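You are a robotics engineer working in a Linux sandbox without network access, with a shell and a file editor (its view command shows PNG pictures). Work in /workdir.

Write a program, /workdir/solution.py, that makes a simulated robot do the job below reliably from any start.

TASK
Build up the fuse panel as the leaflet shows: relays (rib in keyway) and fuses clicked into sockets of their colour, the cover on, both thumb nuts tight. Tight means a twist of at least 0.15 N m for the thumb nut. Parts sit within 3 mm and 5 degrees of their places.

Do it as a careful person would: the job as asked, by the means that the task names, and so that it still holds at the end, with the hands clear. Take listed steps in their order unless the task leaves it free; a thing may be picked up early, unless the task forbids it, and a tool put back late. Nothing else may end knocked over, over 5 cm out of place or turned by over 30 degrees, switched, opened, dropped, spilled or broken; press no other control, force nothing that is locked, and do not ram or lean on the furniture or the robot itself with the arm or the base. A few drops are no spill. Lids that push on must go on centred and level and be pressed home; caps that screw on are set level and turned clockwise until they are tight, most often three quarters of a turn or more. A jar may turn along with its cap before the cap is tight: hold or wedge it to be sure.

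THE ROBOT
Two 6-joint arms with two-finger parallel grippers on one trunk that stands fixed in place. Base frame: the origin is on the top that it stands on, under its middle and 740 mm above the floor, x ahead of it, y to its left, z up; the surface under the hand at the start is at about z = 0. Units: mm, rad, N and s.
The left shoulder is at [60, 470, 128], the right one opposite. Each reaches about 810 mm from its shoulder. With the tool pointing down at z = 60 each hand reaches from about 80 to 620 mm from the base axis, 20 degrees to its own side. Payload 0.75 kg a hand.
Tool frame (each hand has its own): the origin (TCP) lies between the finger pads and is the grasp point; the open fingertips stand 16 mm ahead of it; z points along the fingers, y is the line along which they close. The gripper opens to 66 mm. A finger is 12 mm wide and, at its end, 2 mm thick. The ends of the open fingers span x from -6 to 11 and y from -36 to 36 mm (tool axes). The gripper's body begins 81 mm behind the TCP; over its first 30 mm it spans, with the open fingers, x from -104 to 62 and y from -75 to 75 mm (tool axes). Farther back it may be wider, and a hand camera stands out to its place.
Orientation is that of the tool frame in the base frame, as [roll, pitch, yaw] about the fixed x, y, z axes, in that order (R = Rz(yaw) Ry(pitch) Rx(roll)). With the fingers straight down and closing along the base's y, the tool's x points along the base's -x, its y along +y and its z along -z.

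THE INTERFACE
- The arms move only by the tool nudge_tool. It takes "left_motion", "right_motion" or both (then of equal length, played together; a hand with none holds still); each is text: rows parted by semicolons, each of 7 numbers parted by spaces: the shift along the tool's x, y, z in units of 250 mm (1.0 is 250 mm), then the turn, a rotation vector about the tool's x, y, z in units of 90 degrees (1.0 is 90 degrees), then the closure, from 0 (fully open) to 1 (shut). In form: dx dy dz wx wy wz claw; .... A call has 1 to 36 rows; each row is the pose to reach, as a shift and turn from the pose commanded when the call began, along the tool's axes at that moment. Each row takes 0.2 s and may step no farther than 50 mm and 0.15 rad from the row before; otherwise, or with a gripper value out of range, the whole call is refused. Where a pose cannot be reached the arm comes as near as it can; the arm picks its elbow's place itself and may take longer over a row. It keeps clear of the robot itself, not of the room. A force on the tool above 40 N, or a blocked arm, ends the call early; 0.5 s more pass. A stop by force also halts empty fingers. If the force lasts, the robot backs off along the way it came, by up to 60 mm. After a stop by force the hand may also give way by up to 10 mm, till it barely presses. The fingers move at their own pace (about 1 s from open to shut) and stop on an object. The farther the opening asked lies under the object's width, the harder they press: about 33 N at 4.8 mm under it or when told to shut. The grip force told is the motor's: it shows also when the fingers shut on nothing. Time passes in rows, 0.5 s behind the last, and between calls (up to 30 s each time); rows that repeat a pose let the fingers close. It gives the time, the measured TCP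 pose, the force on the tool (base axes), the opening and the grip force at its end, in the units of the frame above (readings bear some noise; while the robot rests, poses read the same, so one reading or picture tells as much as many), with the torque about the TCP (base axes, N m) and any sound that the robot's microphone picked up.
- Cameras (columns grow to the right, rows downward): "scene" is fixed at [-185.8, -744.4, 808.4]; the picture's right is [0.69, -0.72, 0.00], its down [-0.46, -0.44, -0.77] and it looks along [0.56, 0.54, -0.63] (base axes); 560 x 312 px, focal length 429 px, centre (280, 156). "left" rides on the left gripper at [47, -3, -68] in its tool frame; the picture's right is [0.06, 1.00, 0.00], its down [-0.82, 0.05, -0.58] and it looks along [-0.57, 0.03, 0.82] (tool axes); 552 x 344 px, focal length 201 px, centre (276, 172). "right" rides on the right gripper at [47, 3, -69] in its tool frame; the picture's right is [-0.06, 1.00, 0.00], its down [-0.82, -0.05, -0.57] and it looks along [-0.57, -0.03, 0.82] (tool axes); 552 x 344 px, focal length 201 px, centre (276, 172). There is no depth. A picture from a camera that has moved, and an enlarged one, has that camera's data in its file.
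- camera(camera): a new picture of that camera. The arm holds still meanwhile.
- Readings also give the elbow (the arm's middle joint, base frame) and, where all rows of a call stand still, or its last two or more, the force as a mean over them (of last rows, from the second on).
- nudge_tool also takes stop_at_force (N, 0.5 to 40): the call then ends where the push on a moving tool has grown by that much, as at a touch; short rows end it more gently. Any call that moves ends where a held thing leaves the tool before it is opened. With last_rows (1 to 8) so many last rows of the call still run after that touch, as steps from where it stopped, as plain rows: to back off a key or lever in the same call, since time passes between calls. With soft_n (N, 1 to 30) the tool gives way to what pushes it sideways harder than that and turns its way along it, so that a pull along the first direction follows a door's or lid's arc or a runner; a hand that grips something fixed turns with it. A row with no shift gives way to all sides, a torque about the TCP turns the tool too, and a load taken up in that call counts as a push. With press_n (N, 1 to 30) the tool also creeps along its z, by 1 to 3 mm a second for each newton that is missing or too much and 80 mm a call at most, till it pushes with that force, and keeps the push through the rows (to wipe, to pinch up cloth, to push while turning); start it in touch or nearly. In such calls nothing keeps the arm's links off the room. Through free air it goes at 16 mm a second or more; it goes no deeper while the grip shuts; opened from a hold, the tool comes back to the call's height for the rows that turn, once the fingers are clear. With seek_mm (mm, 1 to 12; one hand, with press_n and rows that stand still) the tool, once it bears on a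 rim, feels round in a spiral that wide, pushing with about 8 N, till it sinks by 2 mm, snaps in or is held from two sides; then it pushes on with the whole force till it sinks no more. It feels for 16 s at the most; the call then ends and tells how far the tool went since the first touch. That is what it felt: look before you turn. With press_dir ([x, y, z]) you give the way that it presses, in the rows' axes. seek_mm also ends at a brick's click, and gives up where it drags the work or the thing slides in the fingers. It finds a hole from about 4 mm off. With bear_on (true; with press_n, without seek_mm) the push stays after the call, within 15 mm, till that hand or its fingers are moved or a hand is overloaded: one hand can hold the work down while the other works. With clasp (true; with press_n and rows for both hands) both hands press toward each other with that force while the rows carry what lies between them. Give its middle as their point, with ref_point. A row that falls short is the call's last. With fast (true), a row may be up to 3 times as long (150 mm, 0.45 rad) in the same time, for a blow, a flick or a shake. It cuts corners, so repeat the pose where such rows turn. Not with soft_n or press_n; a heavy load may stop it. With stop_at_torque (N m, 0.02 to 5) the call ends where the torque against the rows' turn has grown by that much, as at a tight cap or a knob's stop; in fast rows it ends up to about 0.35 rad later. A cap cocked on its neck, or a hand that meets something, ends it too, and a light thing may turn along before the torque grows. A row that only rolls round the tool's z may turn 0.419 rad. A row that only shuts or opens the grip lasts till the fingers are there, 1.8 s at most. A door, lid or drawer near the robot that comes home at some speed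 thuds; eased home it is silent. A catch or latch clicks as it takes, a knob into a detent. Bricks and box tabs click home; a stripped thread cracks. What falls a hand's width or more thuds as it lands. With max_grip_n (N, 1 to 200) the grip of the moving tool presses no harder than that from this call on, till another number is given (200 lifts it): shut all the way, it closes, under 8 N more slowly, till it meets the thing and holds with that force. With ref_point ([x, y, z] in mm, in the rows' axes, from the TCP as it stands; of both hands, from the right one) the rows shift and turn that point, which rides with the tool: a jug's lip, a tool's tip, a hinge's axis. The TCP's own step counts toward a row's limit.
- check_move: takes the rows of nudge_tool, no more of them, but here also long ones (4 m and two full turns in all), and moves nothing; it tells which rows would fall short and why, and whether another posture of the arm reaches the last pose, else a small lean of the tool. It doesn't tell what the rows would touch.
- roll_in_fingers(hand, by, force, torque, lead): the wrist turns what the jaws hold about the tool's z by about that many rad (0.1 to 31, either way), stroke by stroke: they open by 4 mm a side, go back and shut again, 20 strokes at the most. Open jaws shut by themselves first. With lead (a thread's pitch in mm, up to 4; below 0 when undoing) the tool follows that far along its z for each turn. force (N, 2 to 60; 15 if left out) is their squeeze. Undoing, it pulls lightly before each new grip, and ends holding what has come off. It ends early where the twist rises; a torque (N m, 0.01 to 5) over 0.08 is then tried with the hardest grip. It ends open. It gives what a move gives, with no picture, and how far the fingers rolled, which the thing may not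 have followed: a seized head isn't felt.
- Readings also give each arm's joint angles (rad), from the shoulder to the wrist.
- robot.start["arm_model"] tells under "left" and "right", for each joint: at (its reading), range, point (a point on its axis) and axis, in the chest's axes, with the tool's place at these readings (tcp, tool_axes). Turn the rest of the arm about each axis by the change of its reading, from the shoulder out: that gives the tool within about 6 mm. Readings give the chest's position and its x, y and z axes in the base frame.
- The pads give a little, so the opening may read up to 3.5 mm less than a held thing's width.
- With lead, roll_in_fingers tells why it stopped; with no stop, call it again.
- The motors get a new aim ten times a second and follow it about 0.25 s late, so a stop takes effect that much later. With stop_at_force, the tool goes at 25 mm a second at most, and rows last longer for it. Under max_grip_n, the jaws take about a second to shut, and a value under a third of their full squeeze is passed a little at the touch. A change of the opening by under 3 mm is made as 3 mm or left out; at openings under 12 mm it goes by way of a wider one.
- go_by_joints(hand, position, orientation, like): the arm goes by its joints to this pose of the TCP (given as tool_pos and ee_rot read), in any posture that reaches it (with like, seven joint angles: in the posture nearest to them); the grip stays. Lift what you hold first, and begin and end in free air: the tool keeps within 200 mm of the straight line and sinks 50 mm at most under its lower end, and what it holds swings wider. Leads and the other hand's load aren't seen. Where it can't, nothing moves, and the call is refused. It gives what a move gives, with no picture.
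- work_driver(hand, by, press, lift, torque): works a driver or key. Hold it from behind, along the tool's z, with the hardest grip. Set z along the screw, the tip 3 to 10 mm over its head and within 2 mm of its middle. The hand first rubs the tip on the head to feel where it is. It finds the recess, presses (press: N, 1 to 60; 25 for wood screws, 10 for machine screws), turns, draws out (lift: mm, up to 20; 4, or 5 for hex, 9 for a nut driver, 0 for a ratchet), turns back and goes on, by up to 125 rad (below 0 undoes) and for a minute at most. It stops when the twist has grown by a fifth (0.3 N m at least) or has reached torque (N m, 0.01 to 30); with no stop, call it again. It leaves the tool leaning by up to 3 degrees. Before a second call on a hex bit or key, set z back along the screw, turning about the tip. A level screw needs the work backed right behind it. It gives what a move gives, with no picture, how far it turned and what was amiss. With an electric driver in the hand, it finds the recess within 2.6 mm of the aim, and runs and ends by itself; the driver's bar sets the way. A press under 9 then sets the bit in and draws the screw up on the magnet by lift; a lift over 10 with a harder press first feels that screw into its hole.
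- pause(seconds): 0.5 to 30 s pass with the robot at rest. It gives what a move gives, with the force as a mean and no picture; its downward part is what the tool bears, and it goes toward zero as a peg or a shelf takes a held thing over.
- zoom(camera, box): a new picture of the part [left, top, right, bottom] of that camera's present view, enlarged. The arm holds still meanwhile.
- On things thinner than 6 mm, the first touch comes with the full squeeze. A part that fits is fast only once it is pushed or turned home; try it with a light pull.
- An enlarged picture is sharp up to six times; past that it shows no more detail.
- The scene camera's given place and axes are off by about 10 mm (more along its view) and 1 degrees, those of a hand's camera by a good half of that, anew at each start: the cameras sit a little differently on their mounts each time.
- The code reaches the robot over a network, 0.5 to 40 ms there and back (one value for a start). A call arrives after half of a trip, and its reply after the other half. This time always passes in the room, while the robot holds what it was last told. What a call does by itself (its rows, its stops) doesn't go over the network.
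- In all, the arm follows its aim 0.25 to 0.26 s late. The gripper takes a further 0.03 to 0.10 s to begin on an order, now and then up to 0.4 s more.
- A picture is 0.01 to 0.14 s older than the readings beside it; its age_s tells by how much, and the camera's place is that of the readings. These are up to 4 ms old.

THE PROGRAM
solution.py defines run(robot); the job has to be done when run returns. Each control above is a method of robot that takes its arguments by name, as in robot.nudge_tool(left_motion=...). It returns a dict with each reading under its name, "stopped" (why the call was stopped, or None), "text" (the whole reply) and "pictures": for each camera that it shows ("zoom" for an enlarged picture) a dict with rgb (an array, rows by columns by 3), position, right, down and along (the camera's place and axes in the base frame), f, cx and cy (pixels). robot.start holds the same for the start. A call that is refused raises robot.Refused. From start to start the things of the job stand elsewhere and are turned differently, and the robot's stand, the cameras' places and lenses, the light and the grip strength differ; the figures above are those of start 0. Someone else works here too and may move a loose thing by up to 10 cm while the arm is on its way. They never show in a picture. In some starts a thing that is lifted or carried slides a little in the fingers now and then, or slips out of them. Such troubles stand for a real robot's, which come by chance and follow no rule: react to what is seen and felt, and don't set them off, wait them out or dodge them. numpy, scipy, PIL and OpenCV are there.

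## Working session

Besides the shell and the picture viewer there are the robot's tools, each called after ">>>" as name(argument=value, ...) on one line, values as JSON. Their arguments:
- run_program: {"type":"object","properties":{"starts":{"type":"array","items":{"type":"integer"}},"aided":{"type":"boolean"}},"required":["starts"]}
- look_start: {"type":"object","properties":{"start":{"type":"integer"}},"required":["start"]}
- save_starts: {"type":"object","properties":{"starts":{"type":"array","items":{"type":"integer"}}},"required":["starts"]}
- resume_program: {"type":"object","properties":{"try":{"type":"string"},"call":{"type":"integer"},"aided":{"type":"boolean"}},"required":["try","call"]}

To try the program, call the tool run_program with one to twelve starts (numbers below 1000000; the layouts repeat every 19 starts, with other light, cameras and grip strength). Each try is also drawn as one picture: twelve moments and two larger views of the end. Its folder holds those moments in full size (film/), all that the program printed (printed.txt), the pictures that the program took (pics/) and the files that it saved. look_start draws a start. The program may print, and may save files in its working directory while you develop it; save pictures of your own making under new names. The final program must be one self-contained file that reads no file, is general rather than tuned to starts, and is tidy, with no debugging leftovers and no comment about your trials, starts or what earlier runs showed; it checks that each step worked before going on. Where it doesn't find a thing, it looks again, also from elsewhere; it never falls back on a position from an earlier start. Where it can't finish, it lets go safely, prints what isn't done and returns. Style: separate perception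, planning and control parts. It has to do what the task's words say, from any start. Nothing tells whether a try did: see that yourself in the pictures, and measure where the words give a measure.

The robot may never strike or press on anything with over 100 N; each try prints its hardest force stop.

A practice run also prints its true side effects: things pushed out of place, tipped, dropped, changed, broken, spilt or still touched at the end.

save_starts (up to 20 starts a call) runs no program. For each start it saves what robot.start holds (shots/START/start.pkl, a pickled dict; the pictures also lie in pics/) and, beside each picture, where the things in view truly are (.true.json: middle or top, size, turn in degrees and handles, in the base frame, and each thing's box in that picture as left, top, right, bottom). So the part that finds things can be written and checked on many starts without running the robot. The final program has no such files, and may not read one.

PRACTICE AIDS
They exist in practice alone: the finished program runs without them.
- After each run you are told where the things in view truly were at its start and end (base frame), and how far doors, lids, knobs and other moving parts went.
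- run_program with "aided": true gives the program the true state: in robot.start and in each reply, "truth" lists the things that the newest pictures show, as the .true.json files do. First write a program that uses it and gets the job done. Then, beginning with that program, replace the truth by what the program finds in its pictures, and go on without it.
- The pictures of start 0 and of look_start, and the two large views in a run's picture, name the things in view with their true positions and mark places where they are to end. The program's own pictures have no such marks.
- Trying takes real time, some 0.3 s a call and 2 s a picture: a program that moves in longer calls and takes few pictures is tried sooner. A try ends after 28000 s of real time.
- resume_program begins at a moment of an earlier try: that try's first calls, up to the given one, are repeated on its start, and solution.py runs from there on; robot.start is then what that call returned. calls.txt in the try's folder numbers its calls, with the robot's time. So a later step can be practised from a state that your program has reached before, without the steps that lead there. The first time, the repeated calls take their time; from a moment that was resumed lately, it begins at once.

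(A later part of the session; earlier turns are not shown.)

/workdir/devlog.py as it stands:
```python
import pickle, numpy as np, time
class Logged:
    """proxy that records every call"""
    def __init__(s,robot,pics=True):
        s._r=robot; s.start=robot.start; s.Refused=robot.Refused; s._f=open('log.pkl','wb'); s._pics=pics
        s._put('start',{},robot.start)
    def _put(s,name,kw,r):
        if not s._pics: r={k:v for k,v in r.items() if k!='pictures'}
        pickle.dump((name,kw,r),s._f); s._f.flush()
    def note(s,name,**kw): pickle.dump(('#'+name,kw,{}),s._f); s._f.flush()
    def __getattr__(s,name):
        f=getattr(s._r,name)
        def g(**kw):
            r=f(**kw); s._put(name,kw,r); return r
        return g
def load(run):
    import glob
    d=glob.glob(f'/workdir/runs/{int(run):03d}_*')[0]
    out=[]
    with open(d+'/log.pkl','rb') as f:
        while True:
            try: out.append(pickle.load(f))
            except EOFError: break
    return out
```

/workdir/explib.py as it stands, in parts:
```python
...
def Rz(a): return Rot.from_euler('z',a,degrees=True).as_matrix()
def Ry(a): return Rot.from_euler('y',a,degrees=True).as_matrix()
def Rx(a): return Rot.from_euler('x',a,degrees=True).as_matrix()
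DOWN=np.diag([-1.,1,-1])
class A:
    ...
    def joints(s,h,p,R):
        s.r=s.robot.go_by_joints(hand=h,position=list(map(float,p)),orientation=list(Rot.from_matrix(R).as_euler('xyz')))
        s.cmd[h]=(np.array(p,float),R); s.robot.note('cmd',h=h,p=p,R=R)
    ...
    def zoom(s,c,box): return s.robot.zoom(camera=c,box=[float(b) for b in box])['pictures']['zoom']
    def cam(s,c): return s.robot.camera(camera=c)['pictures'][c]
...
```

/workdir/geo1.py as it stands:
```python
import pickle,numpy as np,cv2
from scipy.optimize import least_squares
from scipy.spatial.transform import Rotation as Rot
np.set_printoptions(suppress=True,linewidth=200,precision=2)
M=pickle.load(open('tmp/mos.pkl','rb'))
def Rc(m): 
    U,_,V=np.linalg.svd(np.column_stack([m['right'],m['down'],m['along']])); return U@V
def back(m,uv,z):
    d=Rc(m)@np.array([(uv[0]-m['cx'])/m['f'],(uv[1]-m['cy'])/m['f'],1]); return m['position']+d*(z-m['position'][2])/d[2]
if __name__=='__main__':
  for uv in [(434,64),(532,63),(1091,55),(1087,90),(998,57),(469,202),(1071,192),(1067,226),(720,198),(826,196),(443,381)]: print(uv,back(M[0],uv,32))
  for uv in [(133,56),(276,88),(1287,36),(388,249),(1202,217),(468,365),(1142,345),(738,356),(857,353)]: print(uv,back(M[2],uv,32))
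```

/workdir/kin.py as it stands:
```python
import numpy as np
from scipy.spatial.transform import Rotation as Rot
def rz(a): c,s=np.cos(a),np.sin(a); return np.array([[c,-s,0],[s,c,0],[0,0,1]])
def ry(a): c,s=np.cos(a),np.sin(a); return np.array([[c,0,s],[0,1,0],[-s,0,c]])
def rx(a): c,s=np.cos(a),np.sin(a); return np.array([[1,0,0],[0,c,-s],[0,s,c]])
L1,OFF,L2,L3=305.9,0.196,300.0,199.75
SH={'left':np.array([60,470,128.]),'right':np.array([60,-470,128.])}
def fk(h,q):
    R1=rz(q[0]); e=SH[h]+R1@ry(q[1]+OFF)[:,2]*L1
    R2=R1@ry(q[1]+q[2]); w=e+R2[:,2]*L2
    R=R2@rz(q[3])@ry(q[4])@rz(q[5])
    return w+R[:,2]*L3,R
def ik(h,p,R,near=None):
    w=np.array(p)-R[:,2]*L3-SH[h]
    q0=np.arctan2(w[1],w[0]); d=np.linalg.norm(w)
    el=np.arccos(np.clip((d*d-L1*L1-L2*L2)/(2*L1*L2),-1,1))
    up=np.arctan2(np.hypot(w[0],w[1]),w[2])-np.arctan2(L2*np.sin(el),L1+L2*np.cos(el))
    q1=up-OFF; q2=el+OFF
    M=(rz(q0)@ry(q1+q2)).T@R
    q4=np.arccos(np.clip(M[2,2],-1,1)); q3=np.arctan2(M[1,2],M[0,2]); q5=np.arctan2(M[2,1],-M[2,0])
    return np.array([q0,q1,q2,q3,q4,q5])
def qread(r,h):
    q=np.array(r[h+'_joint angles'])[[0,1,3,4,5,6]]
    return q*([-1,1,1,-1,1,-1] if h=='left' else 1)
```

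View /workdir/tmp/g.png

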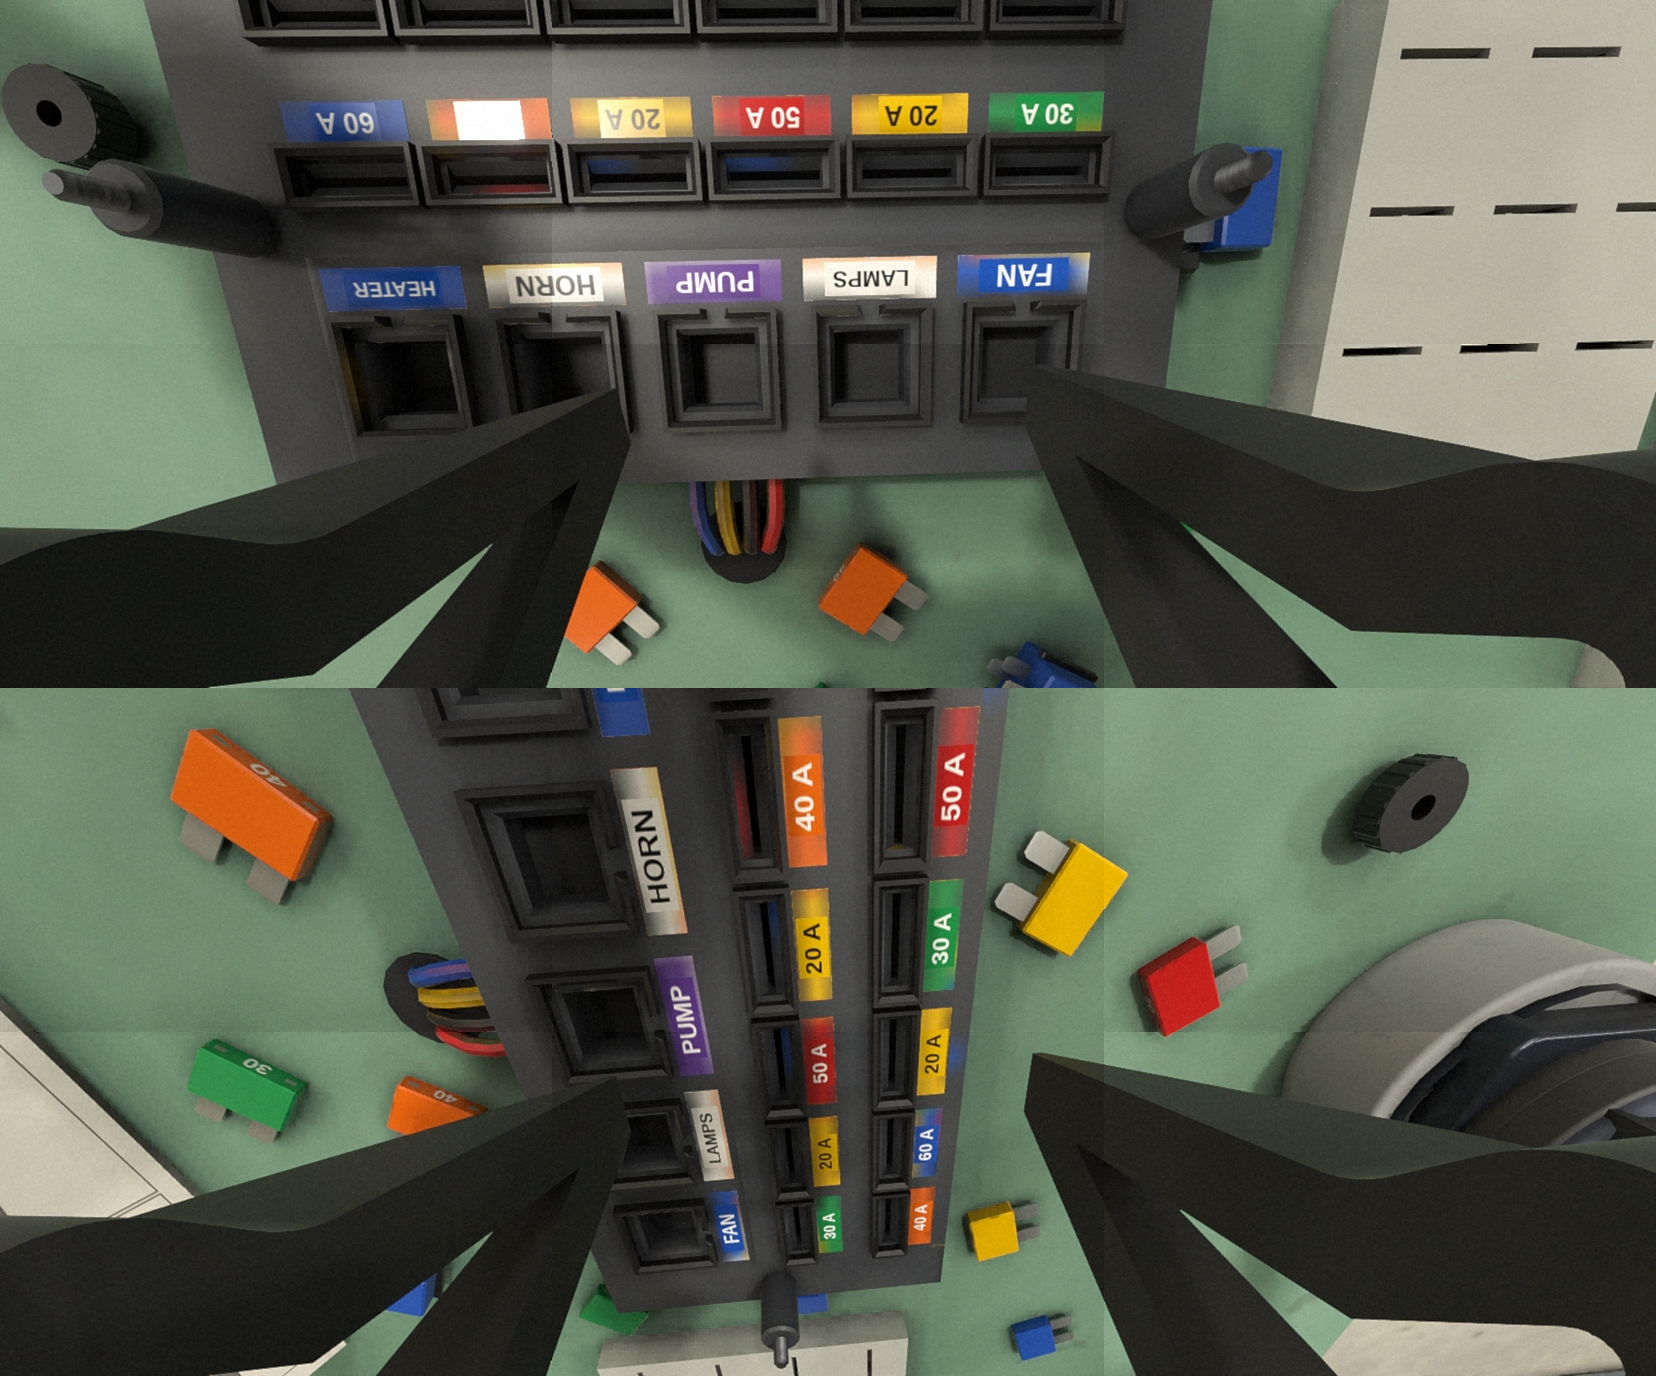

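```bash
cd /workdir; cat > geo2.py <<'E'
from geo1 import *
names='xf xm xr hl hr wf wr pr px py sy sx zt zp H bl'.split()
x0=dict(xf=-60,xm=-20,xr=24,hl=10,hr=10,wf=32,wr=38,pr=44,px=74,py=135,sy=122,sx=0,zt=55,zp=40,H=32,bl=21)
def P(g,k,T):
    if k[0] in 'fmr':
        n=5 if k[0]=='r' else 6; pit=g['pr'] if k[0]=='r' else 36.
        w=g['wr'] if k[0]=='r' else g['wf']; hl=g['hr'] if k[0]=='r' else g['hl']
        return np.array([g['x'+k[0]]+k[2]*hl/2,(k[1]-(n-1)/2)*pit+k[3]*w/2,0])
    if k[0]=='c': return np.array([k[1]*g['px'],k[2]*g['py'],0])
    if k[0]=='s': return np.array([g['sx'],k[1]*g['sy'],g['zt']])
    if k[0]=='p': return np.array([g['sx'],k[1]*g['sy'],g['zp']])
    if k[0]=='F':
        a=np.radians(k[3]); d=np.array([np.cos(a),np.sin(a)]); l=np.array([-d[1],d[0]])
        w=np.array(k[1:3])+d*(-17+k[4]*g['bl'])+l*k[5]*14.6
        c,s=np.cos(T[2]),np.sin(T[2]); w=w-T[:2]
        return np.array([c*w[0]+s*w[1],-s*w[0]+c*w[1],9-g['H']])*T[3]
obs={0:[(('m',0,-1,-1),434,64),(('m',0,-1,1),532,63),(('m',5,-1,1),1091,55),(('m',5,-1,-1),998,57),(('m',5,1,1),1087,90),(('r',0,-1,-1),469,202),(('r',4,-1,1),1071,192),(('r',4,1,1),1067,226),(('r',2,-1,-1),720,198),(('r',2,-1,1),826,196),(('c',1,-1),443,381),(('s',-1),321,153),(('s',1),1187,139),
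(('F',407,-103,-48,0,-1),674,441),(('F',407,-103,-48,0,1),633,481),(('F',407,-103,-48,1,1),664,512),(('F',462,-21,-45,0,1),809,573),(('F',462,-21,-45,1,1),835,601)],
1:[(('m',0,-1,-1),277,101),(('m',0,-1,1),405,100),(('m',5,-1,1),1104,91),(('m',5,-1,-1),989,93),(('r',0,-1,-1),319,268),(('r',4,-1,1),1090,253),(('r',4,1,1),1086,293),(('r',2,-1,-1),644,262),(('r',2,-1,1),781,259),(('s',-1),55,182),(('s',1),1259,161),(('p',-1),122,198),(('p',1),1222,176)],
2:[(('c',-1,-1),133,56),(('f',0,-1,-1),276,88),(('f',5,-1,1),1287,36),(('m',0,-1,-1),388,249),(('m',5,-1,1),1202,217),(('r',0,-1,-1),468,365),(('r',4,-1,1),1142,345),(('r',2,-1,-1),738,356),(('r',2,-1,1),857,353),(('s',-1),331,439),(('p',-1),347,405)],
3:[(('r',1,-1,-1),657,80),(('r',1,-1,1),688,244),(('r',1,1,-1),611,81),(('m',1,-1,-1),821,28),(('m',1,1,-1),778,30),(('f',1,-1,-1),979,19),(('f',1,-1,1),966,167),(('f',5,-1,1),932,557),(('m',5,-1,1),842,563),(('r',4,-1,1),749,571),(('c',-1,1),941,593),(('c',1,1),617,625),(('s',1),781,672)]}
def proj(m,v,X):
    Y=Rot.from_rotvec(v[:3]).as_matrix().T@(X-v[3:]); return np.array([m['cx'],m['cy']])+m['f']*Y[:2]/Y[2]
for i in obs: obs[i]=[o for o in obs[i] if o[0][0]!='F']
v0=[np.r_[Rot.from_matrix(Rc(M[i])).as_rotvec(),M[i]['position']-[280,-45,32]] for i in range(4)]
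def res(x):
    g=dict(zip(names,x)); r=[]
    for i in range(4):
        v=x[len(names)+6*i:][:6]
        for k,u,w in obs[i]: r+=list(proj(M[i],v,P(g,k,None))-[u+.5,w+.5])
    return np.r_[r,1e-3*(x[:len(names)]-list(x0.values()))]
s=least_squares(res,np.r_[list(x0.values()),np.concatenate(v0)])
g=dict(zip(names,s.x)); print({k:round(float(v),2) for k,v in g.items()},np.sqrt(np.mean(s.fun**2)))
V=[s.x[len(names)+6*i:][:6] for i in range(4)]
for i in range(4): print(V[i][3:],M[i]['position']-V[i][3:],np.degrees((Rot.from_rotvec(V[i][:3])*Rot.from_matrix(Rc(M[i])).inv()).as_rotvec()))
pickle.dump((g,V),open('tmp/geo2.pkl','wb'))
E
python3 geo2.py
```

```text
{'xf': -60.77, 'xm': -23.67, 'xr': 16.13, 'hl': 9.57, 'hr': 10.85, 'wf': 30.73, 'wr': 37.16, 'pr': 43.2, 'px': 72.14, 'py': 131.03, 'sy': 121.19, 'sx': -0.48, 'zt': 40.98, 'zp': 29.24, 'H': 32.0, 'bl': 21.0} 0.8627558691711604
[ 20.2   12.03 238.12] [269.9  -40.73  27.68] [3.23 4.08 2.68]
[ 36.    22.03 178.65] [265.9  -38.73  26.15] [4.53 4.65 1.67]
[-111.91   15.86  149.23] [270.71 -42.16  28.97] [0.29 5.   0.31]
[-16.02 -74.47 178.24] [273.12 -50.53  30.26] [1.58 3.95 0.84]
```

```bash
cd /workdir
cat > vis0.py <<'E'
import numpy as np, cv2
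from scipy.spatial.transform import Rotation as Rot
np.set_printoptions(suppress=True,linewidth=200,precision=2,legacy='1.25')
def frame(R=None,p=None):
    T=np.eye(4)
    if R is not None: T[:3,:3]=R
    if p is not None: T[:3,3]=p
    return T
def inv(T): return frame(T[:3,:3].T,-T[:3,:3].T@T[:3,3])
def apply(T,P): return np.asarray(P)@T[:3,:3].T+T[:3,3]
def twist(v): return frame(cv2.Rodrigues(np.array(v[3:],float))[0],v[:3])
def untwist(T): return np.r_[T[:3,3],Rot.from_matrix(T[:3,:3]).as_rotvec()]
class View:
    def __init__(s,pic):
        s.rgb=pic['rgb'].astype(np.float32); s.f=pic['f']; s.c=np.array([pic['cx'],pic['cy']])-.5
        U,_,V=np.linalg.svd(np.column_stack([pic['right'],pic['down'],pic['along']]))
        s.read=frame(U@V,pic['position']); s.size=np.array(s.rgb.shape[1::-1])
    def pix(s,P): return s.c+s.f*P[...,:2]/np.maximum(P[...,2:],1e-3)
def sample(im,uv):
    uv=uv.astype(np.float32)
    return cv2.remap(im,uv[...,0],uv[...,1],cv2.INTER_LINEAR,borderMode=cv2.BORDER_REPLICATE)
def find_steps(im,uv,n,reach):
    """n points outward; the feature falls outward"""
    k=int(np.ceil(reach.max()))+3
    t=np.arange(-k,k+1.)
    tang=n[:,::-1]*[1,-1]
    prof=sum(sample(im,uv[:,None]+t[None,:,None]*n[:,None]+s*tang[:,None]) for s in (-1.2,0,1.2))/3
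    g=(prof[:,:-4]+2*prof[:,1:-3]-2*prof[:,3:-1]-prof[:,4:])/3
    t=t[2:-2]
    w=g*np.exp(-.5*(t/reach[:,None])**2)*(np.abs(t)<=reach[:,None])
    peak=np.zeros(g.shape,bool); peak[:,1:-1]=(g[:,1:-1]>=g[:,:-2])&(g[:,1:-1]>g[:,2:])
    w=w*peak
    i=np.clip(w.argmax(1),1,len(t)-2); r=np.arange(len(uv))
    a,b,c=g[r,i-1],g[r,i],g[r,i+1]
    off=t[i]+np.clip(.5*(a-c)/np.minimum(a-2*b+c,-1e-6),-.5,.5)
    return off,np.where(w[r,i]>0,b,0)
def measure(view,im,T,P,Tn,Out,reach_mm,least):
    X=apply(T,P); ok=X[:,2]>20
    uv=view.pix(X); t=view.pix(apply(T,P+.1*Tn))-uv; t/=np.linalg.norm(t,axis=1,keepdims=True)+1e-9
    n=t[:,::-1]*[1,-1]; n*=np.where(((view.pix(apply(T,P+.1*Out))-uv)*n).sum(1)<0,-1,1)[:,None]
    ok&=(uv>3).all(1)&(uv<view.size-4).all(1)
    idx=np.flatnonzero(ok)
    if not len(idx): return idx,uv[idx],n[idx],np.zeros(0,bool)
    off,st=find_steps(im,uv[idx],n[idx],np.clip(reach_mm*view.f/X[idx,2],2,60))
    return idx,uv[idx]+off[:,None]*n[idx],n[idx],st>least
def fit(layers,outline,T0,reaches,prior,least):
    T=T0.copy()
    for reach in reaches:
        P,Tn,Out=outline(inv(T)[:3,3]); rows=[]; seen=0
        for view,im in layers:
            idx,uv,n,ok=measure(view,im,T,P,Tn,Out,reach,least); seen+=len(idx)
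            ray=np.c_[n,-((uv-view.c)*n).sum(1)/view.f]
            rows.append((P[idx[ok]],ray[ok]/np.linalg.norm(ray[ok],axis=1,keepdims=True),idx[ok]))
        Q,N,I=[np.concatenate(c) for c in zip(*rows)]
        for it in range(4):
            e=(apply(T,Q)*N).sum(1); No=N@T[:3,:3]
            J=np.c_[No,np.cross(Q,No)]
            s=max(.15,reach/2/(1+it))
            w=1/(1+(e/s)**2)**2/max(s,.3)**2
            H=(J*w[:,None]).T@J
            d=-np.linalg.solve(H+prior,J.T@(w*e)+prior@untwist(inv(T0)@T))
            T=T@twist(d)
    e=(apply(T,Q)*N).sum(1); good=np.abs(e)<.4
    return T,dict(H=H,n=good.sum(),seen=seen,rms=np.sqrt(np.mean(e[good]**2)) if good.any() else 9,Q=Q,N=N,I=I,e=e)
COL=dict(r=['blue','white','purple','white','blue'],m=['blue','orange','yellow','red','yellow','green'],f=['green','red','green','yellow','blue','orange'])
G=dict(xf=-60.77,xm=-23.67,xr=16.13,hl=9.57,hr=10.85,wf=30.73,wr=37.16,pr=43.2,pf=36.)
def labels(g):
    return [(g['x'+k],(i-(len(c)-1)/2)*g['pr' if k=='r' else 'pf'],g['hr' if k=='r' else 'hl']/2,g['wr' if k=='r' else 'wf']/2,col) for k,c in COL.items() for i,col in enumerate(c)]
def label_outline(g):
    P=[];T=[];O=[]
    for x,y,a,b,_ in labels(g):
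        for s in (-1,1):
            for u in np.linspace(-.85,.85,8): P.append([x+s*a,y+u*b,0]);T.append([0,1,0]);O.append([s,0,0])
            for u in np.linspace(-.6,.6,4): P.append([x+u*a,y+s*b,0]);T.append([1,0,0]);O.append([0,s,0])
    return np.array(P),np.array(T,float),np.array(O,float)
def labelness(rgb): return np.minimum(2*rgb.max(2)-rgb.min(2),255)
def draw(view,T,P,scale=2,col=(0,255,255),im=None):
    if im is None: im=cv2.resize(np.clip(view.rgb[:,:,::-1],0,255).astype(np.uint8),None,fx=scale,fy=scale,interpolation=cv2.INTER_CUBIC)
    for u in (view.pix(apply(T,P))+.5)*scale-.5:
        if abs(u).max()<5000: cv2.circle(im,tuple(int(v*16) for v in u),16,col,-1,cv2.LINE_AA,4)
    return im
E
cat > geo3.py <<'E'
from vis0 import *
import pickle
from scipy.optimize import least_squares
M=pickle.load(open('tmp/mos.pkl','rb')); _,V=pickle.load(open('tmp/geo2.pkl','rb'))
Ts=[inv(frame(Rot.from_rotvec(v[:3]).as_matrix(),v[3:])) for v in V]
g=dict(G); keys=[k for k in g if k!='pf']
for rep in range(2):
    out=label_outline(g); F=[]
    for i in range(4):
        lay=[(v,labelness(v.rgb)) for v in map(View,M[i]['tiles'])]
        Ts[i],f=fit(lay,lambda e:out,Ts[i],[1.5,1,.6],np.eye(6)*1e-6,25); F.append(f); print(f['n'],f['seen'],f['rms'])
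    def res(x):
        P=label_outline(dict(g,**dict(zip(keys,x))))[0]; r=[]
        for i in range(4):
            N=F[i]['N']*[1,1,1+x[-1]]
            r.append((apply(Ts[i]@twist(x[len(keys)+6*i:][:6]),P[F[i]['I']])*N).sum(1))
        return np.concatenate(r)
    s=least_squares(res,np.r_[[g[k] for k in keys],np.zeros(25)],loss='cauchy',f_scale=.1)
    g.update(zip(keys,s.x)); print({k:round(v,2) for k,v in g.items()},np.median(abs(s.fun)),'f err',s.x[-1])
    Ts=[Ts[i]@twist(s.x[len(keys)+6*i:][:6]) for i in range(4)]
pickle.dump((g,Ts),open('tmp/geo3.pkl','wb'))
E
python3 geo3.py
```

```text
236 258 0.16608313298243807
237 255 0.15312024984154085
315 396 0.16536642930450243
311 343 0.16040440165167602
{'xf': -6.94, 'xm': 30.22, 'xr': 69.82, 'hl': 9.95, 'hr': 10.93, 'wf': 30.65, 'wr': 37.28, 'pr': 43.23, 'pf': 36.0} 0.0820225639204506 f err -0.0004244654993012248
240 257 0.13275267162735946
205 255 0.12389860855872732
372 397 0.13931545456239303
313 343 0.13527247263290415
{'xf': 43.41, 'xm': 80.49, 'xr': 120.06, 'hl': 10.02, 'hr': 10.92, 'wf': 30.64, 'wr': 37.28, 'pr': 43.21, 'pf': 36.0} 0.07393741454418823 f err -0.0014741951114006489
```

```bash
cd /workdir; sed -i "s/keys=\[k for k in g if k!='pf'\]/keys=[k for k in g if k not in('pf','xf')]/" geo3.py; python3 geo3.py | tail -5; cat > rect.py <<'E'
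from vis0 import *
import pickle
def rect(views,T,origin,ax,ay,rx,ry,s,grid=5):
    a=np.arange(rx[0],rx[1],1/s); b=np.arange(ry[0],ry[1],1/s)
    P=np.array(origin)+a[None,:,None]*np.array(ax)+b[:,None,None]*np.array(ay)
    out=np.zeros(P.shape,np.float32)
    for v in views:
        uv=v.pix(apply(T,P)); ok=(uv>-.6).all(2)&(uv<v.size-.4).all(2)
        out[ok]=sample(v.rgb,uv)[ok]
    im=(255*(out/255)**.6).astype(np.uint8)[:,:,::-1].copy()
    for t in range(int(np.ceil(rx[0]/grid))*grid,int(rx[1]),grid):
        u=int(round((t-rx[0])*s)); cv2.line(im,(u,0),(u,8),(0,255,255)); im[::6,min(u,im.shape[1]-1)]=(0,255,255); cv2.putText(im,str(t),(u-8,20),0,.35,(0,255,255))
    for t in range(int(np.ceil(ry[0]/grid))*grid,int(ry[1]),grid):
        u=int(round((t-ry[0])*s)); cv2.line(im,(0,u),(8,u),(0,255,255)); im[min(u,im.shape[0]-1),::6]=(0,255,255); cv2.putText(im,str(t),(10,u+4),0,.35,(0,255,255))
    return im
if __name__=='__main__':
    M=pickle.load(open('tmp/mos.pkl','rb')); g,Ts=pickle.load(open('tmp/geo3.pkl','rb'))
    ims=[]
    for i in (1,2):
        print(inv(Ts[i])[:3,3])
        ims.append(rect([View(t) for t in M[i]['tiles']],Ts[i],[0,0,3],[0,1,0],[1,0,0],(-30,40),(-57,62),10))
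    cv2.imwrite('tmp/g.png',np.hstack(ims))
E
python3 rect.py
```

```text
240 257 0.1327619145563505
205 255 0.12389948079337966
372 397 0.1392878918253567
313 343 0.1353228454456105
{'xf': -60.77, 'xm': -23.68, 'xr': 15.89, 'hl': 10.02, 'hr': 10.92, 'wf': 30.64, 'wr': 37.28, 'pr': 43.21, 'pf': 36.0} 0.07351825903894849 f err -0.0014776766470132282
[ 35.06  23.72 178.84]
[-111.99   16.02  149.11]
```

View /workdir/tmp/g.png

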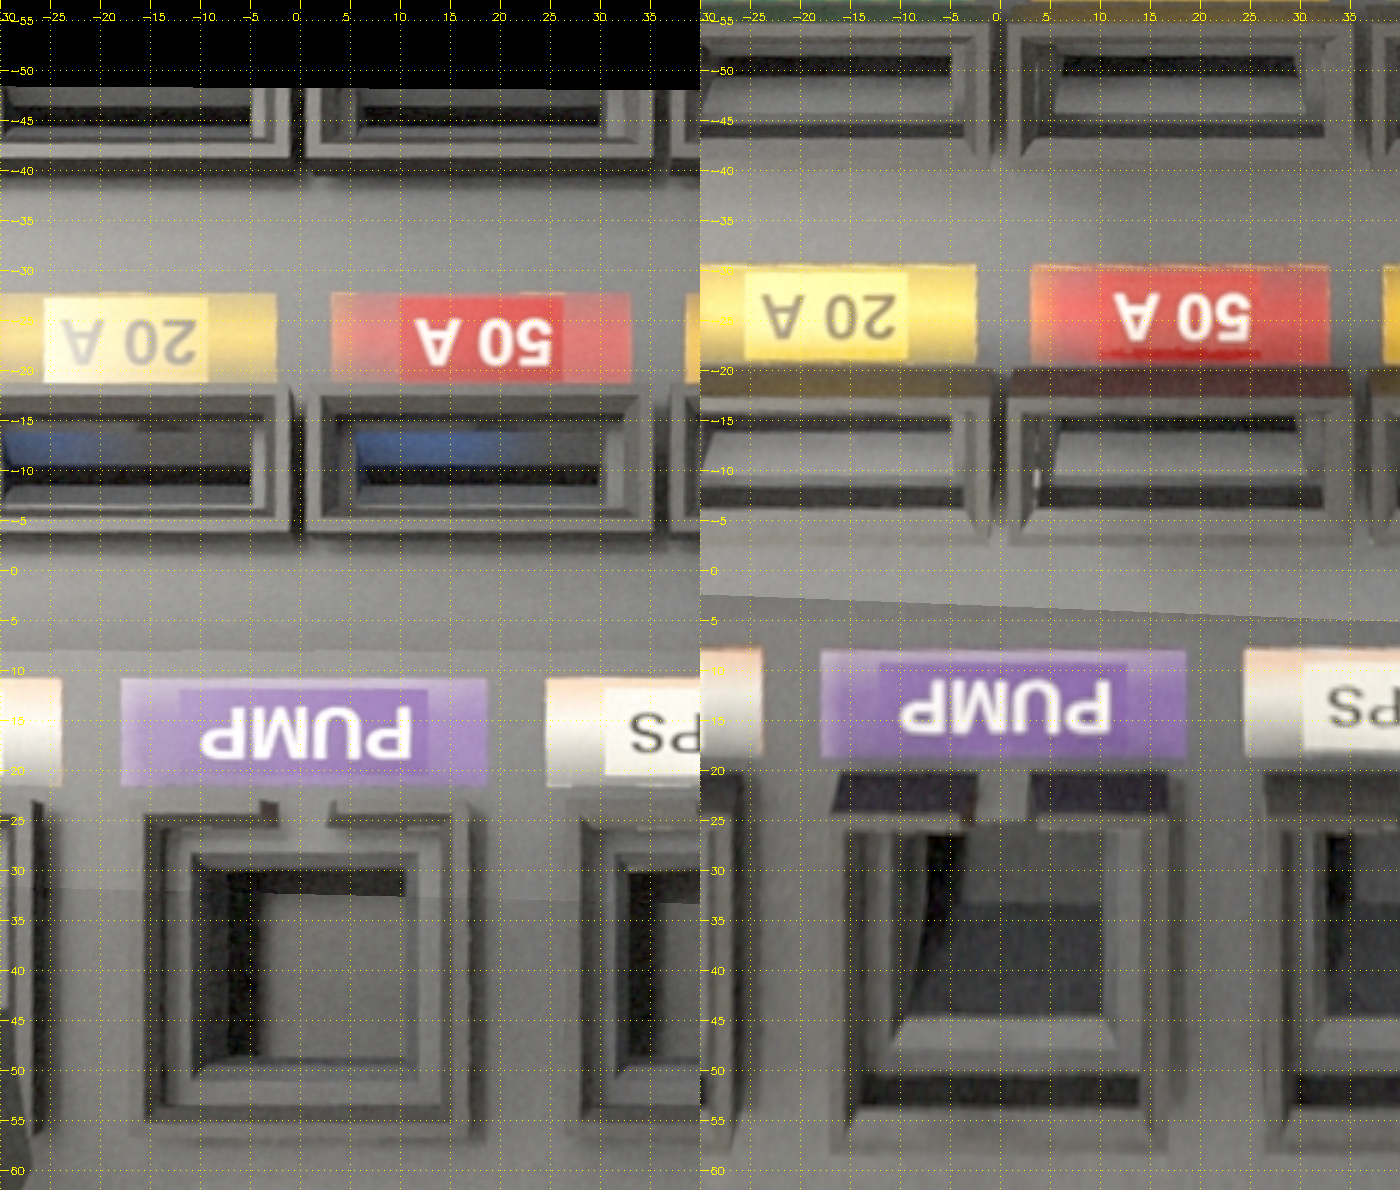

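```bash
cd /workdir; cat >> vis0.py <<'E'
def box_outline(lo,hi,eye,step=1.5,inner=False):
    lo,hi=np.array(lo,float),np.array(hi,float); P=[];T=[];O=[]
    for k in range(3):
        i,j=(k+1)%3,(k+2)%3
        for si in (-1,1):
            for sj in (-1,1):
                a,b=(lo,hi)[si>0][i],(lo,hi)[sj>0][j]
                if ((eye[i]-a)*si>0)==((eye[j]-b)*sj>0): continue
                n=max(2,int((hi[k]-lo[k])/step)); p=np.zeros((n,3)); p[:,i]=a;p[:,j]=b;p[:,k]=np.linspace(lo[k]+1.2,hi[k]-1.2,n)
                o=np.zeros(3);o[i]=si;o[j]=sj
                P.append(p);T.append(np.tile(np.eye(3)[k],(n,1)));O.append(np.tile(o,(n,1)))
    return np.vstack(P),np.vstack(T),np.vstack(O)
def chroma(rgb): return (rgb+2)/(rgb.sum(-1,keepdims=True)+6)
E
cat > geo4.py <<'E'
from vis0 import *
from rect import rect
import pickle
from scipy.optimize import least_squares
M=pickle.load(open('tmp/mos.pkl','rb')); g,Ts=pickle.load(open('tmp/geo3.pkl','rb'))
out=label_outline(g)
# view 4
T4=inv(View(M[4]['tiles'][0]).read)@View(M[1]['tiles'][0]).read@Ts[1]
parts=[(407,-103,-48),(402,-1,-36),(462,-21,-45),(168,-71,-118),(108,-37,121),(162,84,104),(124,177,108)]
def lying(x,y,z,a):
    d=np.array([np.cos(a),np.sin(a),0]); return frame(np.column_stack([np.cross([0,0,1],-d),[0,0,1],-d]),[x,y,z])
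# rough panel->world from clicks
from geo1 import back
cl=[(0,(674,441),0),(3,(1075,210),3),(3,(1183,298),4),(3,(991,542),5),(3,(1035,649),6),(0,(882,463),1),(0,(843,569),2)]
cl[0]=(0,(670,477),0)
def bk(i,uv,z):
    C=inv(Ts[i]); m=M[i]; d=C[:3,:3]@[(uv[0]-m['cx'])/m['f'],(uv[1]-m['cy'])/m['f'],1]; return C[:3,3]+d*(z-C[2,3])/d[2]
A=np.array([[p[0]-6.3*np.cos(np.radians(p[2])),p[1]-6.3*np.sin(np.radians(p[2]))] for p in [parts[c[2]] for c in cl]])
def r0(x):
    B=np.array([bk(c[0],c[1],x[4])[:2] for c in cl]); c,s=np.cos(x[2]),np.sin(x[2])
    return (x[3]*B@np.array([[c,s],[-s,c]])+x[:2]-A).ravel()
s=least_squares(r0,[280,-40,0,1,-22]); print(s.x*[1,1,57.3,100,1],s.fun)
x=np.r_[s.x[:4],(9-s.x[4]*s.x[3]),14.6,4.5,17,-4.6,np.zeros(3*len(parts))]
def world(x,i):
    T=Ts[i].copy(); T[:3,3]*=x[3]
    return T@inv(frame(Rot.from_euler('z',x[2]).as_matrix(),[x[0],x[1],x[4]]))
def ppose(x,k): e=x[9+3*k:][:3]; p=parts[k]; return lying(p[0]+e[0],p[1]+e[1],x[6],np.radians(p[2]+e[2]))
for reach in (3,2,1.2,.8):
  obs=[]
  for i in range(4):
    for v in map(View,M[i]['tiles']):
        ch=chroma(v.rgb)
        for k in range(len(parts)):
            T=world(x,i)@ppose(x,k); c=apply(T,[0,0,6]); u=v.pix(c)
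            if c[2]<0 or (u<0).any() or (u>v.size-1).any(): continue
            ref=ch[int(u[1]),int(u[0])]
            if np.abs(ref-1/3).max()<.15: continue
            im=255*(1-np.clip(np.linalg.norm(ch-ref,axis=2)/.22,.35,1))
            P,Tn,O=box_outline([-x[5],-x[6],x[8]],[x[5],x[6],x[7]],inv(T)[:3,3])
            idx,uv,n,ok=measure(v,im.astype(np.float32),T,P,Tn,O,reach,50)
            ray=np.c_[n,-((uv-v.c)*n).sum(1)/v.f]; ray/=np.linalg.norm(ray,axis=1,keepdims=True)
            lo=np.array([-x[5],-x[6],x[8]]);hi=np.array([x[5],x[6],x[7]])
            obs.append((i,k,((P-lo)/(hi-lo))[idx[ok]],ray[ok]))
  def res(x):
    lo=np.array([-x[5],-x[6],x[8]]);hi=np.array([x[5],x[6],x[7]])
    return np.concatenate([(apply(world(x,i)@ppose(x,k),lo+F*(hi-lo))*N).sum(1) for i,k,F,N in obs]+[x[9:]*1.5])
  s=least_squares(res,x,loss='soft_l1',f_scale=.3); x=s.x
  print(x[:9]*[1,1,57.3,100,1,1,1,1,1],np.median(abs(s.fun)),len(obs))
print(x[9:].reshape(-1,3))
pickle.dump([world(x,i) for i in range(4)],open('tmp/geo4.pkl','wb'))
E
python3 geo4.py
```

```text
[276.86 -47.29   2.33 100.96 -28.66] [ 2.25 -0.59 -5.9  -4.85  4.38  3.2   3.48  1.64 -1.7  -0.34 -0.14 -0.86 -2.36  1.8 ]
[277.53 -48.02   2.19 101.08  35.87  10.92   4.52  15.93  -7.93] 0.37679094750283326 15
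[277.15 -48.75   1.86 101.82  34.93  10.08   4.62  15.31 -10.43] 0.22205839386316484 15
[277.08 -48.93   1.76 102.1   34.7   10.17   4.41  15.35 -11.4 ] 0.19297844305922496 15
[277.13 -49.09   1.71 102.37  34.59  10.21   4.3   15.3  -11.91] 0.17311922316361716 15
[[ 0.13 -1.38  1.63]
 [-0.88 -1.32  1.39]
 [-1.56  0.51  1.59]
 [-3.68  0.02  0.07]
 [ 3.8  -0.45  0.27]
 [ 3.19  0.79  1.72]
 [ 0.09  0.45  0.32]]
```

```bash
cd /workdir; sed -i 's/^def lying/parts=[(a,b,c+90) for a,b,c in parts]\ndef lying/' geo4.py; python3 geo4.py
```

```text
[276.09 -50.8    0.23  99.3  -35.81] [ 0.67 -0.73 -0.41  0.62 -0.5  -0.2   1.48 -0.65 -0.49  0.22  0.07  0.14 -0.83  0.6 ]
[275.73 -50.54   0.18 100.19  38.43  13.72   4.22  16.74  -3.44] 0.1936627159062425 15
[275.31 -50.03   0.02 101.72  34.94  13.71   4.09  16.59  -3.83] 0.17325213569352904 15
[275.23 -49.87   0.01 102.12  34.36  13.75   4.17  16.48  -3.98] 0.16379904729615546 15
[275.22 -49.85   0.02 102.14  34.35  13.73   4.19  16.44  -4.01] 0.15244260937532772 15
[[-0.39 -0.3   0.21]
 [ 0.51  0.12  0.06]
 [-0.06 -0.03  0.13]
 [ 0.17  0.64 -0.48]
 [ 0.11  0.02  0.06]
 [-0.07 -0.17  0.21]
 [-0.12  0.02 -0.25]]
```

```bash
cd /workdir
cat > col.py <<'E'
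import pickle,json,numpy as np,cv2,glob
from collections import defaultdict
np.set_printoptions(suppress=True,linewidth=200,precision=2)
D=defaultdict(list); TT=[]
for f in sorted(glob.glob('shots/*/start.pkl')):
    d=pickle.load(open(f,'rb'))
    for c in ('left','right','scene'):
        im=d['pictures'][c]['rgb'].astype(float); ch=im/(im.sum(2,keepdims=True)+1)
        m=(ch[...,1]>ch[...,0]+.04)&(ch[...,1]>ch[...,2])&(ch[...,0]>.22)&(im.sum(2)>200)
        tab=np.median(im[m],0); TT.append(np.r_[tab,np.median(ch[m],0)*100])
        g=np.array([.29,.395,.315])/np.median(ch[m],0)
        if c=='scene': continue
        for t in json.load(open(f.replace('start.pkl',f'pics/000_{c}.true.json')))['things']:
            if 'box' not in t or 'cover' in t['name']: continue
            l,tp,r,b=t['box']
            if min(r-l,b-tp)<14: continue
            p=(im[tp:b,l:r]*g).reshape(-1,3); pc=p/(p.sum(1,keepdims=True)+1)
            dist=np.linalg.norm(pc-[.29,.395,.315],axis=1)*(p.sum(1)>130)
            if 'white' in t['name']: dist=p.min(1)
            sel=p[dist>=np.percentile(dist,75)]
            col=np.median(sel,0); D[t['name'].split()[0]].append(np.r_[col/col.sum()*100,col.max()/tab[1]*100])
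TT=np.array(TT); print('table',TT.min(0),np.median(TT,0),TT.max(0),sep='\n')
for k,v in D.items():
    v=np.array(v); print(k,len(v),*[np.percentile(v,q,axis=0).round(0) for q in (0,10,50,90,100)])
E
python3 col.py
```

```text
table
[ 85.   112.    88.    28.4   37.19  28.57]
[112.   140.   116.    30.36  38.    31.53]
[139.   169.   146.    33.13  38.54  33.79]
blue 54 [10. 28. 46. 59.] [12. 29. 54. 84.] [ 14.  29.  56. 110.] [ 17.  30.  59. 130.] [ 23.  31.  61. 159.]
white 34 [ 32.  35.  31. 114.] [ 33.  35.  31. 125.] [ 33.  35.  32. 155.] [ 33.  36.  32. 173.] [ 34.  36.  33. 182.]
purple 16 [31. 22. 42. 73.] [31. 23. 44. 75.] [31. 23. 45. 96.] [ 32.  24.  46. 106.] [ 32.  26.  46. 110.]
yellow 49 [41. 40.  0. 94.] [ 47.  42.   0. 119.] [ 52.  44.   4. 143.] [ 54.  46.  10. 165.] [ 55.  47.  19. 174.]
red 25 [ 55.  11.  10. 104.] [ 65.  13.  11. 109.] [ 71.  15.  13. 125.] [ 76.  19.  16. 137.] [ 79.  24.  21. 175.]
orange 41 [ 54.  29.   4. 108.] [ 56.  29.   6. 120.] [ 61.  30.   9. 143.] [ 64.  31.  13. 166.] [ 65.  32.  15. 185.]
green 38 [13. 47. 27. 72.] [13. 53. 28. 78.] [15. 57. 28. 91.] [ 19.  59.  29. 111.] [ 24.  60.  31. 117.]
```

```bash
cd /workdir; cat >> explib.py <<'E'
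from kin import fk,ik,SH
LO=np.array([-3.0,-1.8,.25,-3,.15,-3.0]); HI=np.array([3,1.2,3.0,3,2.15,3.0])
def qpath(a,h,qs,claw=None,hold=0,**kw):
    p0,R0=a.cmd[h]; q0=ik(h,p0,R0); rows=[]
    if claw is not None: a.claw[h]=claw
    for q in qs:
        n=1
        while True:
            P=[fk(h,q0+(q-q0)*k/n) for k in range(n+1)]
            if all(np.linalg.norm(A[0]-B[0])<45 and Rot.from_matrix(A[1].T@B[1]).magnitude()<.14 for A,B in zip(P,P[1:])): break
            n+=1
        rows+=P[1:]; q0=q
    rows+=[rows[-1]]*hold
    for i in range(0,len(rows),36):
        p0,R0=a.cmd[h]
        txt=';'.join(' '.join('%.6f'%v for v in [*(R0.T@(p-p0)/250),*(Rot.from_matrix(R0.T@R).as_rotvec()/(np.pi/2)),a.claw[h]]) for p,R in rows[i:i+36])
        a.r=a.robot.nudge_tool(**{h+'_motion':txt},**kw); a.cmd[h]=rows[i:i+36][-1]
        if a.r['stopped'] or 'reach' in a.r['text']: print('TROUBLE',a.r['stopped'],[l for l in a.r['text'].split('\n') if 'reach' in l])
    a.robot.note('cmd',h=h,p=a.cmd[h][0],R=a.cmd[h][1])
E
cat > solution.py <<'E'
import sys; sys.path.insert(0,'/workdir')
from explib import *
def run(robot):
    a=A(robot)
    park={'left':[260,480,260],'right':[300,-480,260]}
    for h in park: a.joints(h,park[h],DOWN)
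    rng=np.random.default_rng(1)
    for h in park:
        sg=1 if h=='left' else -1; n=0
        while n<45:
            p=np.array([rng.uniform(150,430),sg*rng.uniform(-120,400),rng.uniform(165,260)])
            yaw=rng.uniform(-180,180); R=Rz(yaw)@DOWN@Ry(rng.uniform(-45,45))@Rx(rng.uniform(-15,15))
            q=ik(h,p,R)
            if (q<LO).any() or (q>HI).any() or abs(q[3])>1.4: continue
            pts=[p+R@v for v in ([-110,0,-100],[0,0,-200],[0,75,-90],[0,-75,-90])]
            if max(x[0] for x in pts)>450 or min(x[0] for x in pts)<110: continue
            c=R.T@(np.array([275,-20,34])-p)-[47,0,-68]
            al=c@[-.57,0,.82]; u=c[1]/al*201; v=c@[-.82,0,-.58]/al*201
            if al<0 or abs(u)>90 or v>-35 or v<-130: continue
            qpath(a,h,[q]); a.r=a.robot.pause(seconds=1.5)
            a.robot.note('view',h=h); a.cam(h); a.zoom(h,[138,0,414,172]); n+=1
        qpath(a,h,[ik(h,park[h],DOWN)])
E
```

```text
(no output)
```

>>> run_program(starts=[0,2,29])

```text
start 0: the program ran to its end; ended at 502 s after 364 calls; force stops 0; side effects: none; picture: runs/008_start0/film.png
truly, at the start (base frame, mm): panel cover middle [345.0, -480.0, 29.0], turned 135.0 degrees; blue relay middle [440.0, 61.0, 14.0], turned -157.0 degrees; white relay middle [333.0, 409.0, 14.0], turned -95.0 degrees; purple relay middle [432.0, 435.0, 14.0], turned 84.0 degrees; white relay middle [546.0, 190.0, 14.0], turned -4.0 degrees; blue relay middle [569.0, 351.0, 14.0], turned 121.0 degrees; yellow blade fuse middle [421.0, 130.0, 5.0], turned 63.0 degrees; red blade fuse middle [489.0, 251.0, 5.0], turned -48.0 degrees; yellow blade fuse middle [168.0, -71.0, 5.0], turned -118.0 degrees; orange blade fuse middle [402.0, -1.0, 5.0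], turned -36.0 degrees; blue blade fuse middle [124.0, 177.0, 5.0], turned 108.0 degrees; orange blade fuse middle [407.0, -103.0, 5.0], turned -48.0 degrees; blue blade fuse middle [268.0, 113.0, 9.0], turned -178.0 degrees; yellow blade fuse middle [162.0, 84.0, 5.0], turned 104.0 degrees; green blade fuse middle [162.0, 301.0, 5.0], turned 10.0 degrees; red blade fuse middle [108.0, -37.0, 5.0], turned 121.0 degrees
truly, at the end (base frame, mm): panel cover middle [345.0, -480.0, 29.0], turned 135.0 degrees; blue relay middle [440.0, 61.0, 14.0], turned -157.0 degrees; white relay middle [333.0, 409.0, 14.0], turned -95.0 degrees; purple relay middle [432.0, 435.0, 14.0], turned 84.0 degrees; white relay middle [546.0, 190.0, 14.0], turned -4.0 degrees; blue relay middle [569.0, 351.0, 14.0], turned 121.0 degrees; green blade fuse middle [462.0, -21.0, 5.0], turned -45.0 degrees; yellow blade fuse middle [421.0, 130.0, 5.0], turned 63.0 degrees; red blade fuse middle [489.0, 251.0, 5.0], turned -48.0 degrees; yellow blade fuse middle [168.0, -71.0, 5.0], turned -118.0 degrees; orange blade fuse middle [402.0, -1.0, 5.0], turned -36.0 degrees; blue blade fuse middle [124.0, 177.0, 5.0], turned 108.0 degrees; orange blade fuse middle [407.0, -103.0, 5.0], turned -48.0 degrees; blue blade fuse middle [268.0, 113.0, 9.0], turned -178.0 degrees; yellow blade fuse middle [162.0, 84.0, 5.0], turned 104.0 degrees; green blade fuse middle [162.0, 301.0, 5.0], turned 10.0 degrees

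start 2: the program ran to its end; ended at 508 s after 364 calls; force stops 0; side effects: none; picture: runs/008_start2/film.png
truly, at the start (base frame, mm): panel cover middle [337.0, -384.0, 29.0], turned 127.0 degrees; blue relay middle [418.0, 277.0, 14.0], turned 56.0 degrees; white relay middle [371.0, 511.0, 14.0], turned 162.0 degrees; purple relay middle [270.0, 561.0, 14.0], turned 97.0 degrees; white relay middle [538.0, 466.0, 14.0], turned -99.0 degrees; blue relay middle [442.0, 173.0, 14.0], turned -104.0 degrees; green blade fuse middle [432.0, 124.0, 5.0], turned 120.0 degrees; yellow blade fuse middle [459.0, 537.0, 5.0], turned 160.0 degrees; red blade fuse middle [241.0, 245.0, 5.0], turned 75.0 degrees; yellow blade fuse middle [420.0, 59.0, 5.0], turned 17.0 degrees; orange blade fuse middle [51.0, 141.0, 5.0], turned 82.0 degrees; blue blade fuse middle [384.0, 109.0, 5.0], turned -127.0 degrees; orange blade fuse middle [384.0, -92.0, 5.0], turned -92.0 degrees; blue blade fuse middle [496.0, 405.0, 5.0], turned -171.0 degrees; yellow blade fuse middle [442.0, 346.0, 5.0], turned -8.0 degrees; green blade fuse middle [428.0, 227.0, 5.0], turned -96.0 degrees
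truly, at the end (base frame, mm): panel cover middle [337.0, -384.0, 29.0], turned 127.0 degrees; blue relay middle [418.0, 277.0, 14.0], turned 56.0 degrees; white relay middle [538.0, 466.0, 14.0], turned -99.0 degrees; blue relay middle [442.0, 173.0, 14.0], turned -104.0 degrees; green blade fuse middle [432.0, 124.0, 5.0], turned 120.0 degrees; red blade fuse middle [241.0, 245.0, 5.0], turned 75.0 degrees; yellow blade fuse middle [420.0, 59.0, 5.0], turned 17.0 degrees; orange blade fuse middle [51.0, 141.0, 5.0], turned 82.0 degrees; blue blade fuse middle [384.0, 109.0, 5.0], turned -127.0 degrees; orange blade fuse middle [384.0, -92.0, 5.0], turned -92.0 degrees; blue blade fuse middle [496.0, 405.0, 5.0], turned -171.0 degrees; yellow blade fuse middle [442.0, 346.0, 5.0], turned -8.0 degrees; green blade fuse middle [428.0, 227.0, 5.0], turned -96.0 degrees; red blade fuse middle [9.0, 229.0, 5.0], turned 85.0 degrees; green blade fuse middle [367.0, 217.0, 5.0], turned 180.0 degrees; thumb nut middle [426.0, -149.0, 8.0], turned -4.0 degrees

start 29: the program ran to its end; ended at 513 s after 364 calls; force stops 0; side effects: none; picture: runs/008_start29/film.png
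truly, at the start (base frame, mm): panel cover middle [409.0, -497.0, 29.0], turned 27.0 degrees; blue relay middle [82.0, -38.0, 14.0], turned -110.0 degrees; white relay middle [272.0, 355.0, 14.0], turned -65.0 degrees; purple relay middle [81.0, 203.0, 14.0], turned -61.0 degrees; white relay middle [116.0, 334.0, 14.0], turned -176.0 degrees; blue relay middle [368.0, 177.0, 14.0], turned -88.0 degrees; green blade fuse middle [495.0, 220.0, 5.0], turned 20.0 degrees; yellow blade fuse middle [44.0, -100.0, 5.0], turned -55.0 degrees; red blade fuse middle [77.0, 114.0, 5.0], turned 123.0 degrees; yellow blade fuse middle [352.0, 121.0, 5.0], turned -75.0 degrees; orange blade fuse middle [365.0, -54.0, 5.0], turned 63.0 degrees; blue blade fuse middle [205.0, 68.0, 5.0], turned -154.0 degrees; orange blade fuse middle [441.0, 169.0, 5.0], turned -178.0 degrees; blue blade fuse middle [427.0, 356.0, 5.0], turned 6.0 degrees; yellow blade fuse middle [86.0, 49.0, 5.0], turned 37.0 degrees; green blade fuse middle [126.0, 276.0, 5.0], turned 69.0 degrees
truly, at the end (base frame, mm): panel cover middle [409.0, -497.0, 29.0], turned 27.0 degrees; blue relay middle [82.0, -38.0, 14.0], turned -110.0 degrees; white relay middle [272.0, 355.0, 14.0], turned -65.0 degrees; purple relay middle [81.0, 203.0, 14.0], turned -61.0 degrees; white relay middle [116.0, 334.0, 14.0], turned -176.0 degrees; blue relay middle [368.0, 177.0, 14.0], turned -88.0 degrees; green blade fuse middle [495.0, 220.0, 5.0], turned 20.0 degrees; yellow blade fuse middle [44.0, -100.0, 5.0], turned -55.0 degrees; red blade fuse middle [77.0, 114.0, 5.0], turned 123.0 degrees; yellow blade fuse middle [352.0, 121.0, 5.0], turned -75.0 degrees; orange blade fuse middle [365.0, -54.0, 5.0],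 turned 63.0 degrees; blue blade fuse middle [205.0, 68.0, 5.0], turned -154.0 degrees; orange blade fuse middle [441.0, 169.0, 5.0], turned -178.0 degrees; blue blade fuse middle [427.0, 356.0, 5.0], turned 6.0 degrees; yellow blade fuse middle [86.0, 49.0, 5.0], turned 37.0 degrees; green blade fuse middle [126.0, 276.0, 5.0], turned 69.0 degrees
```

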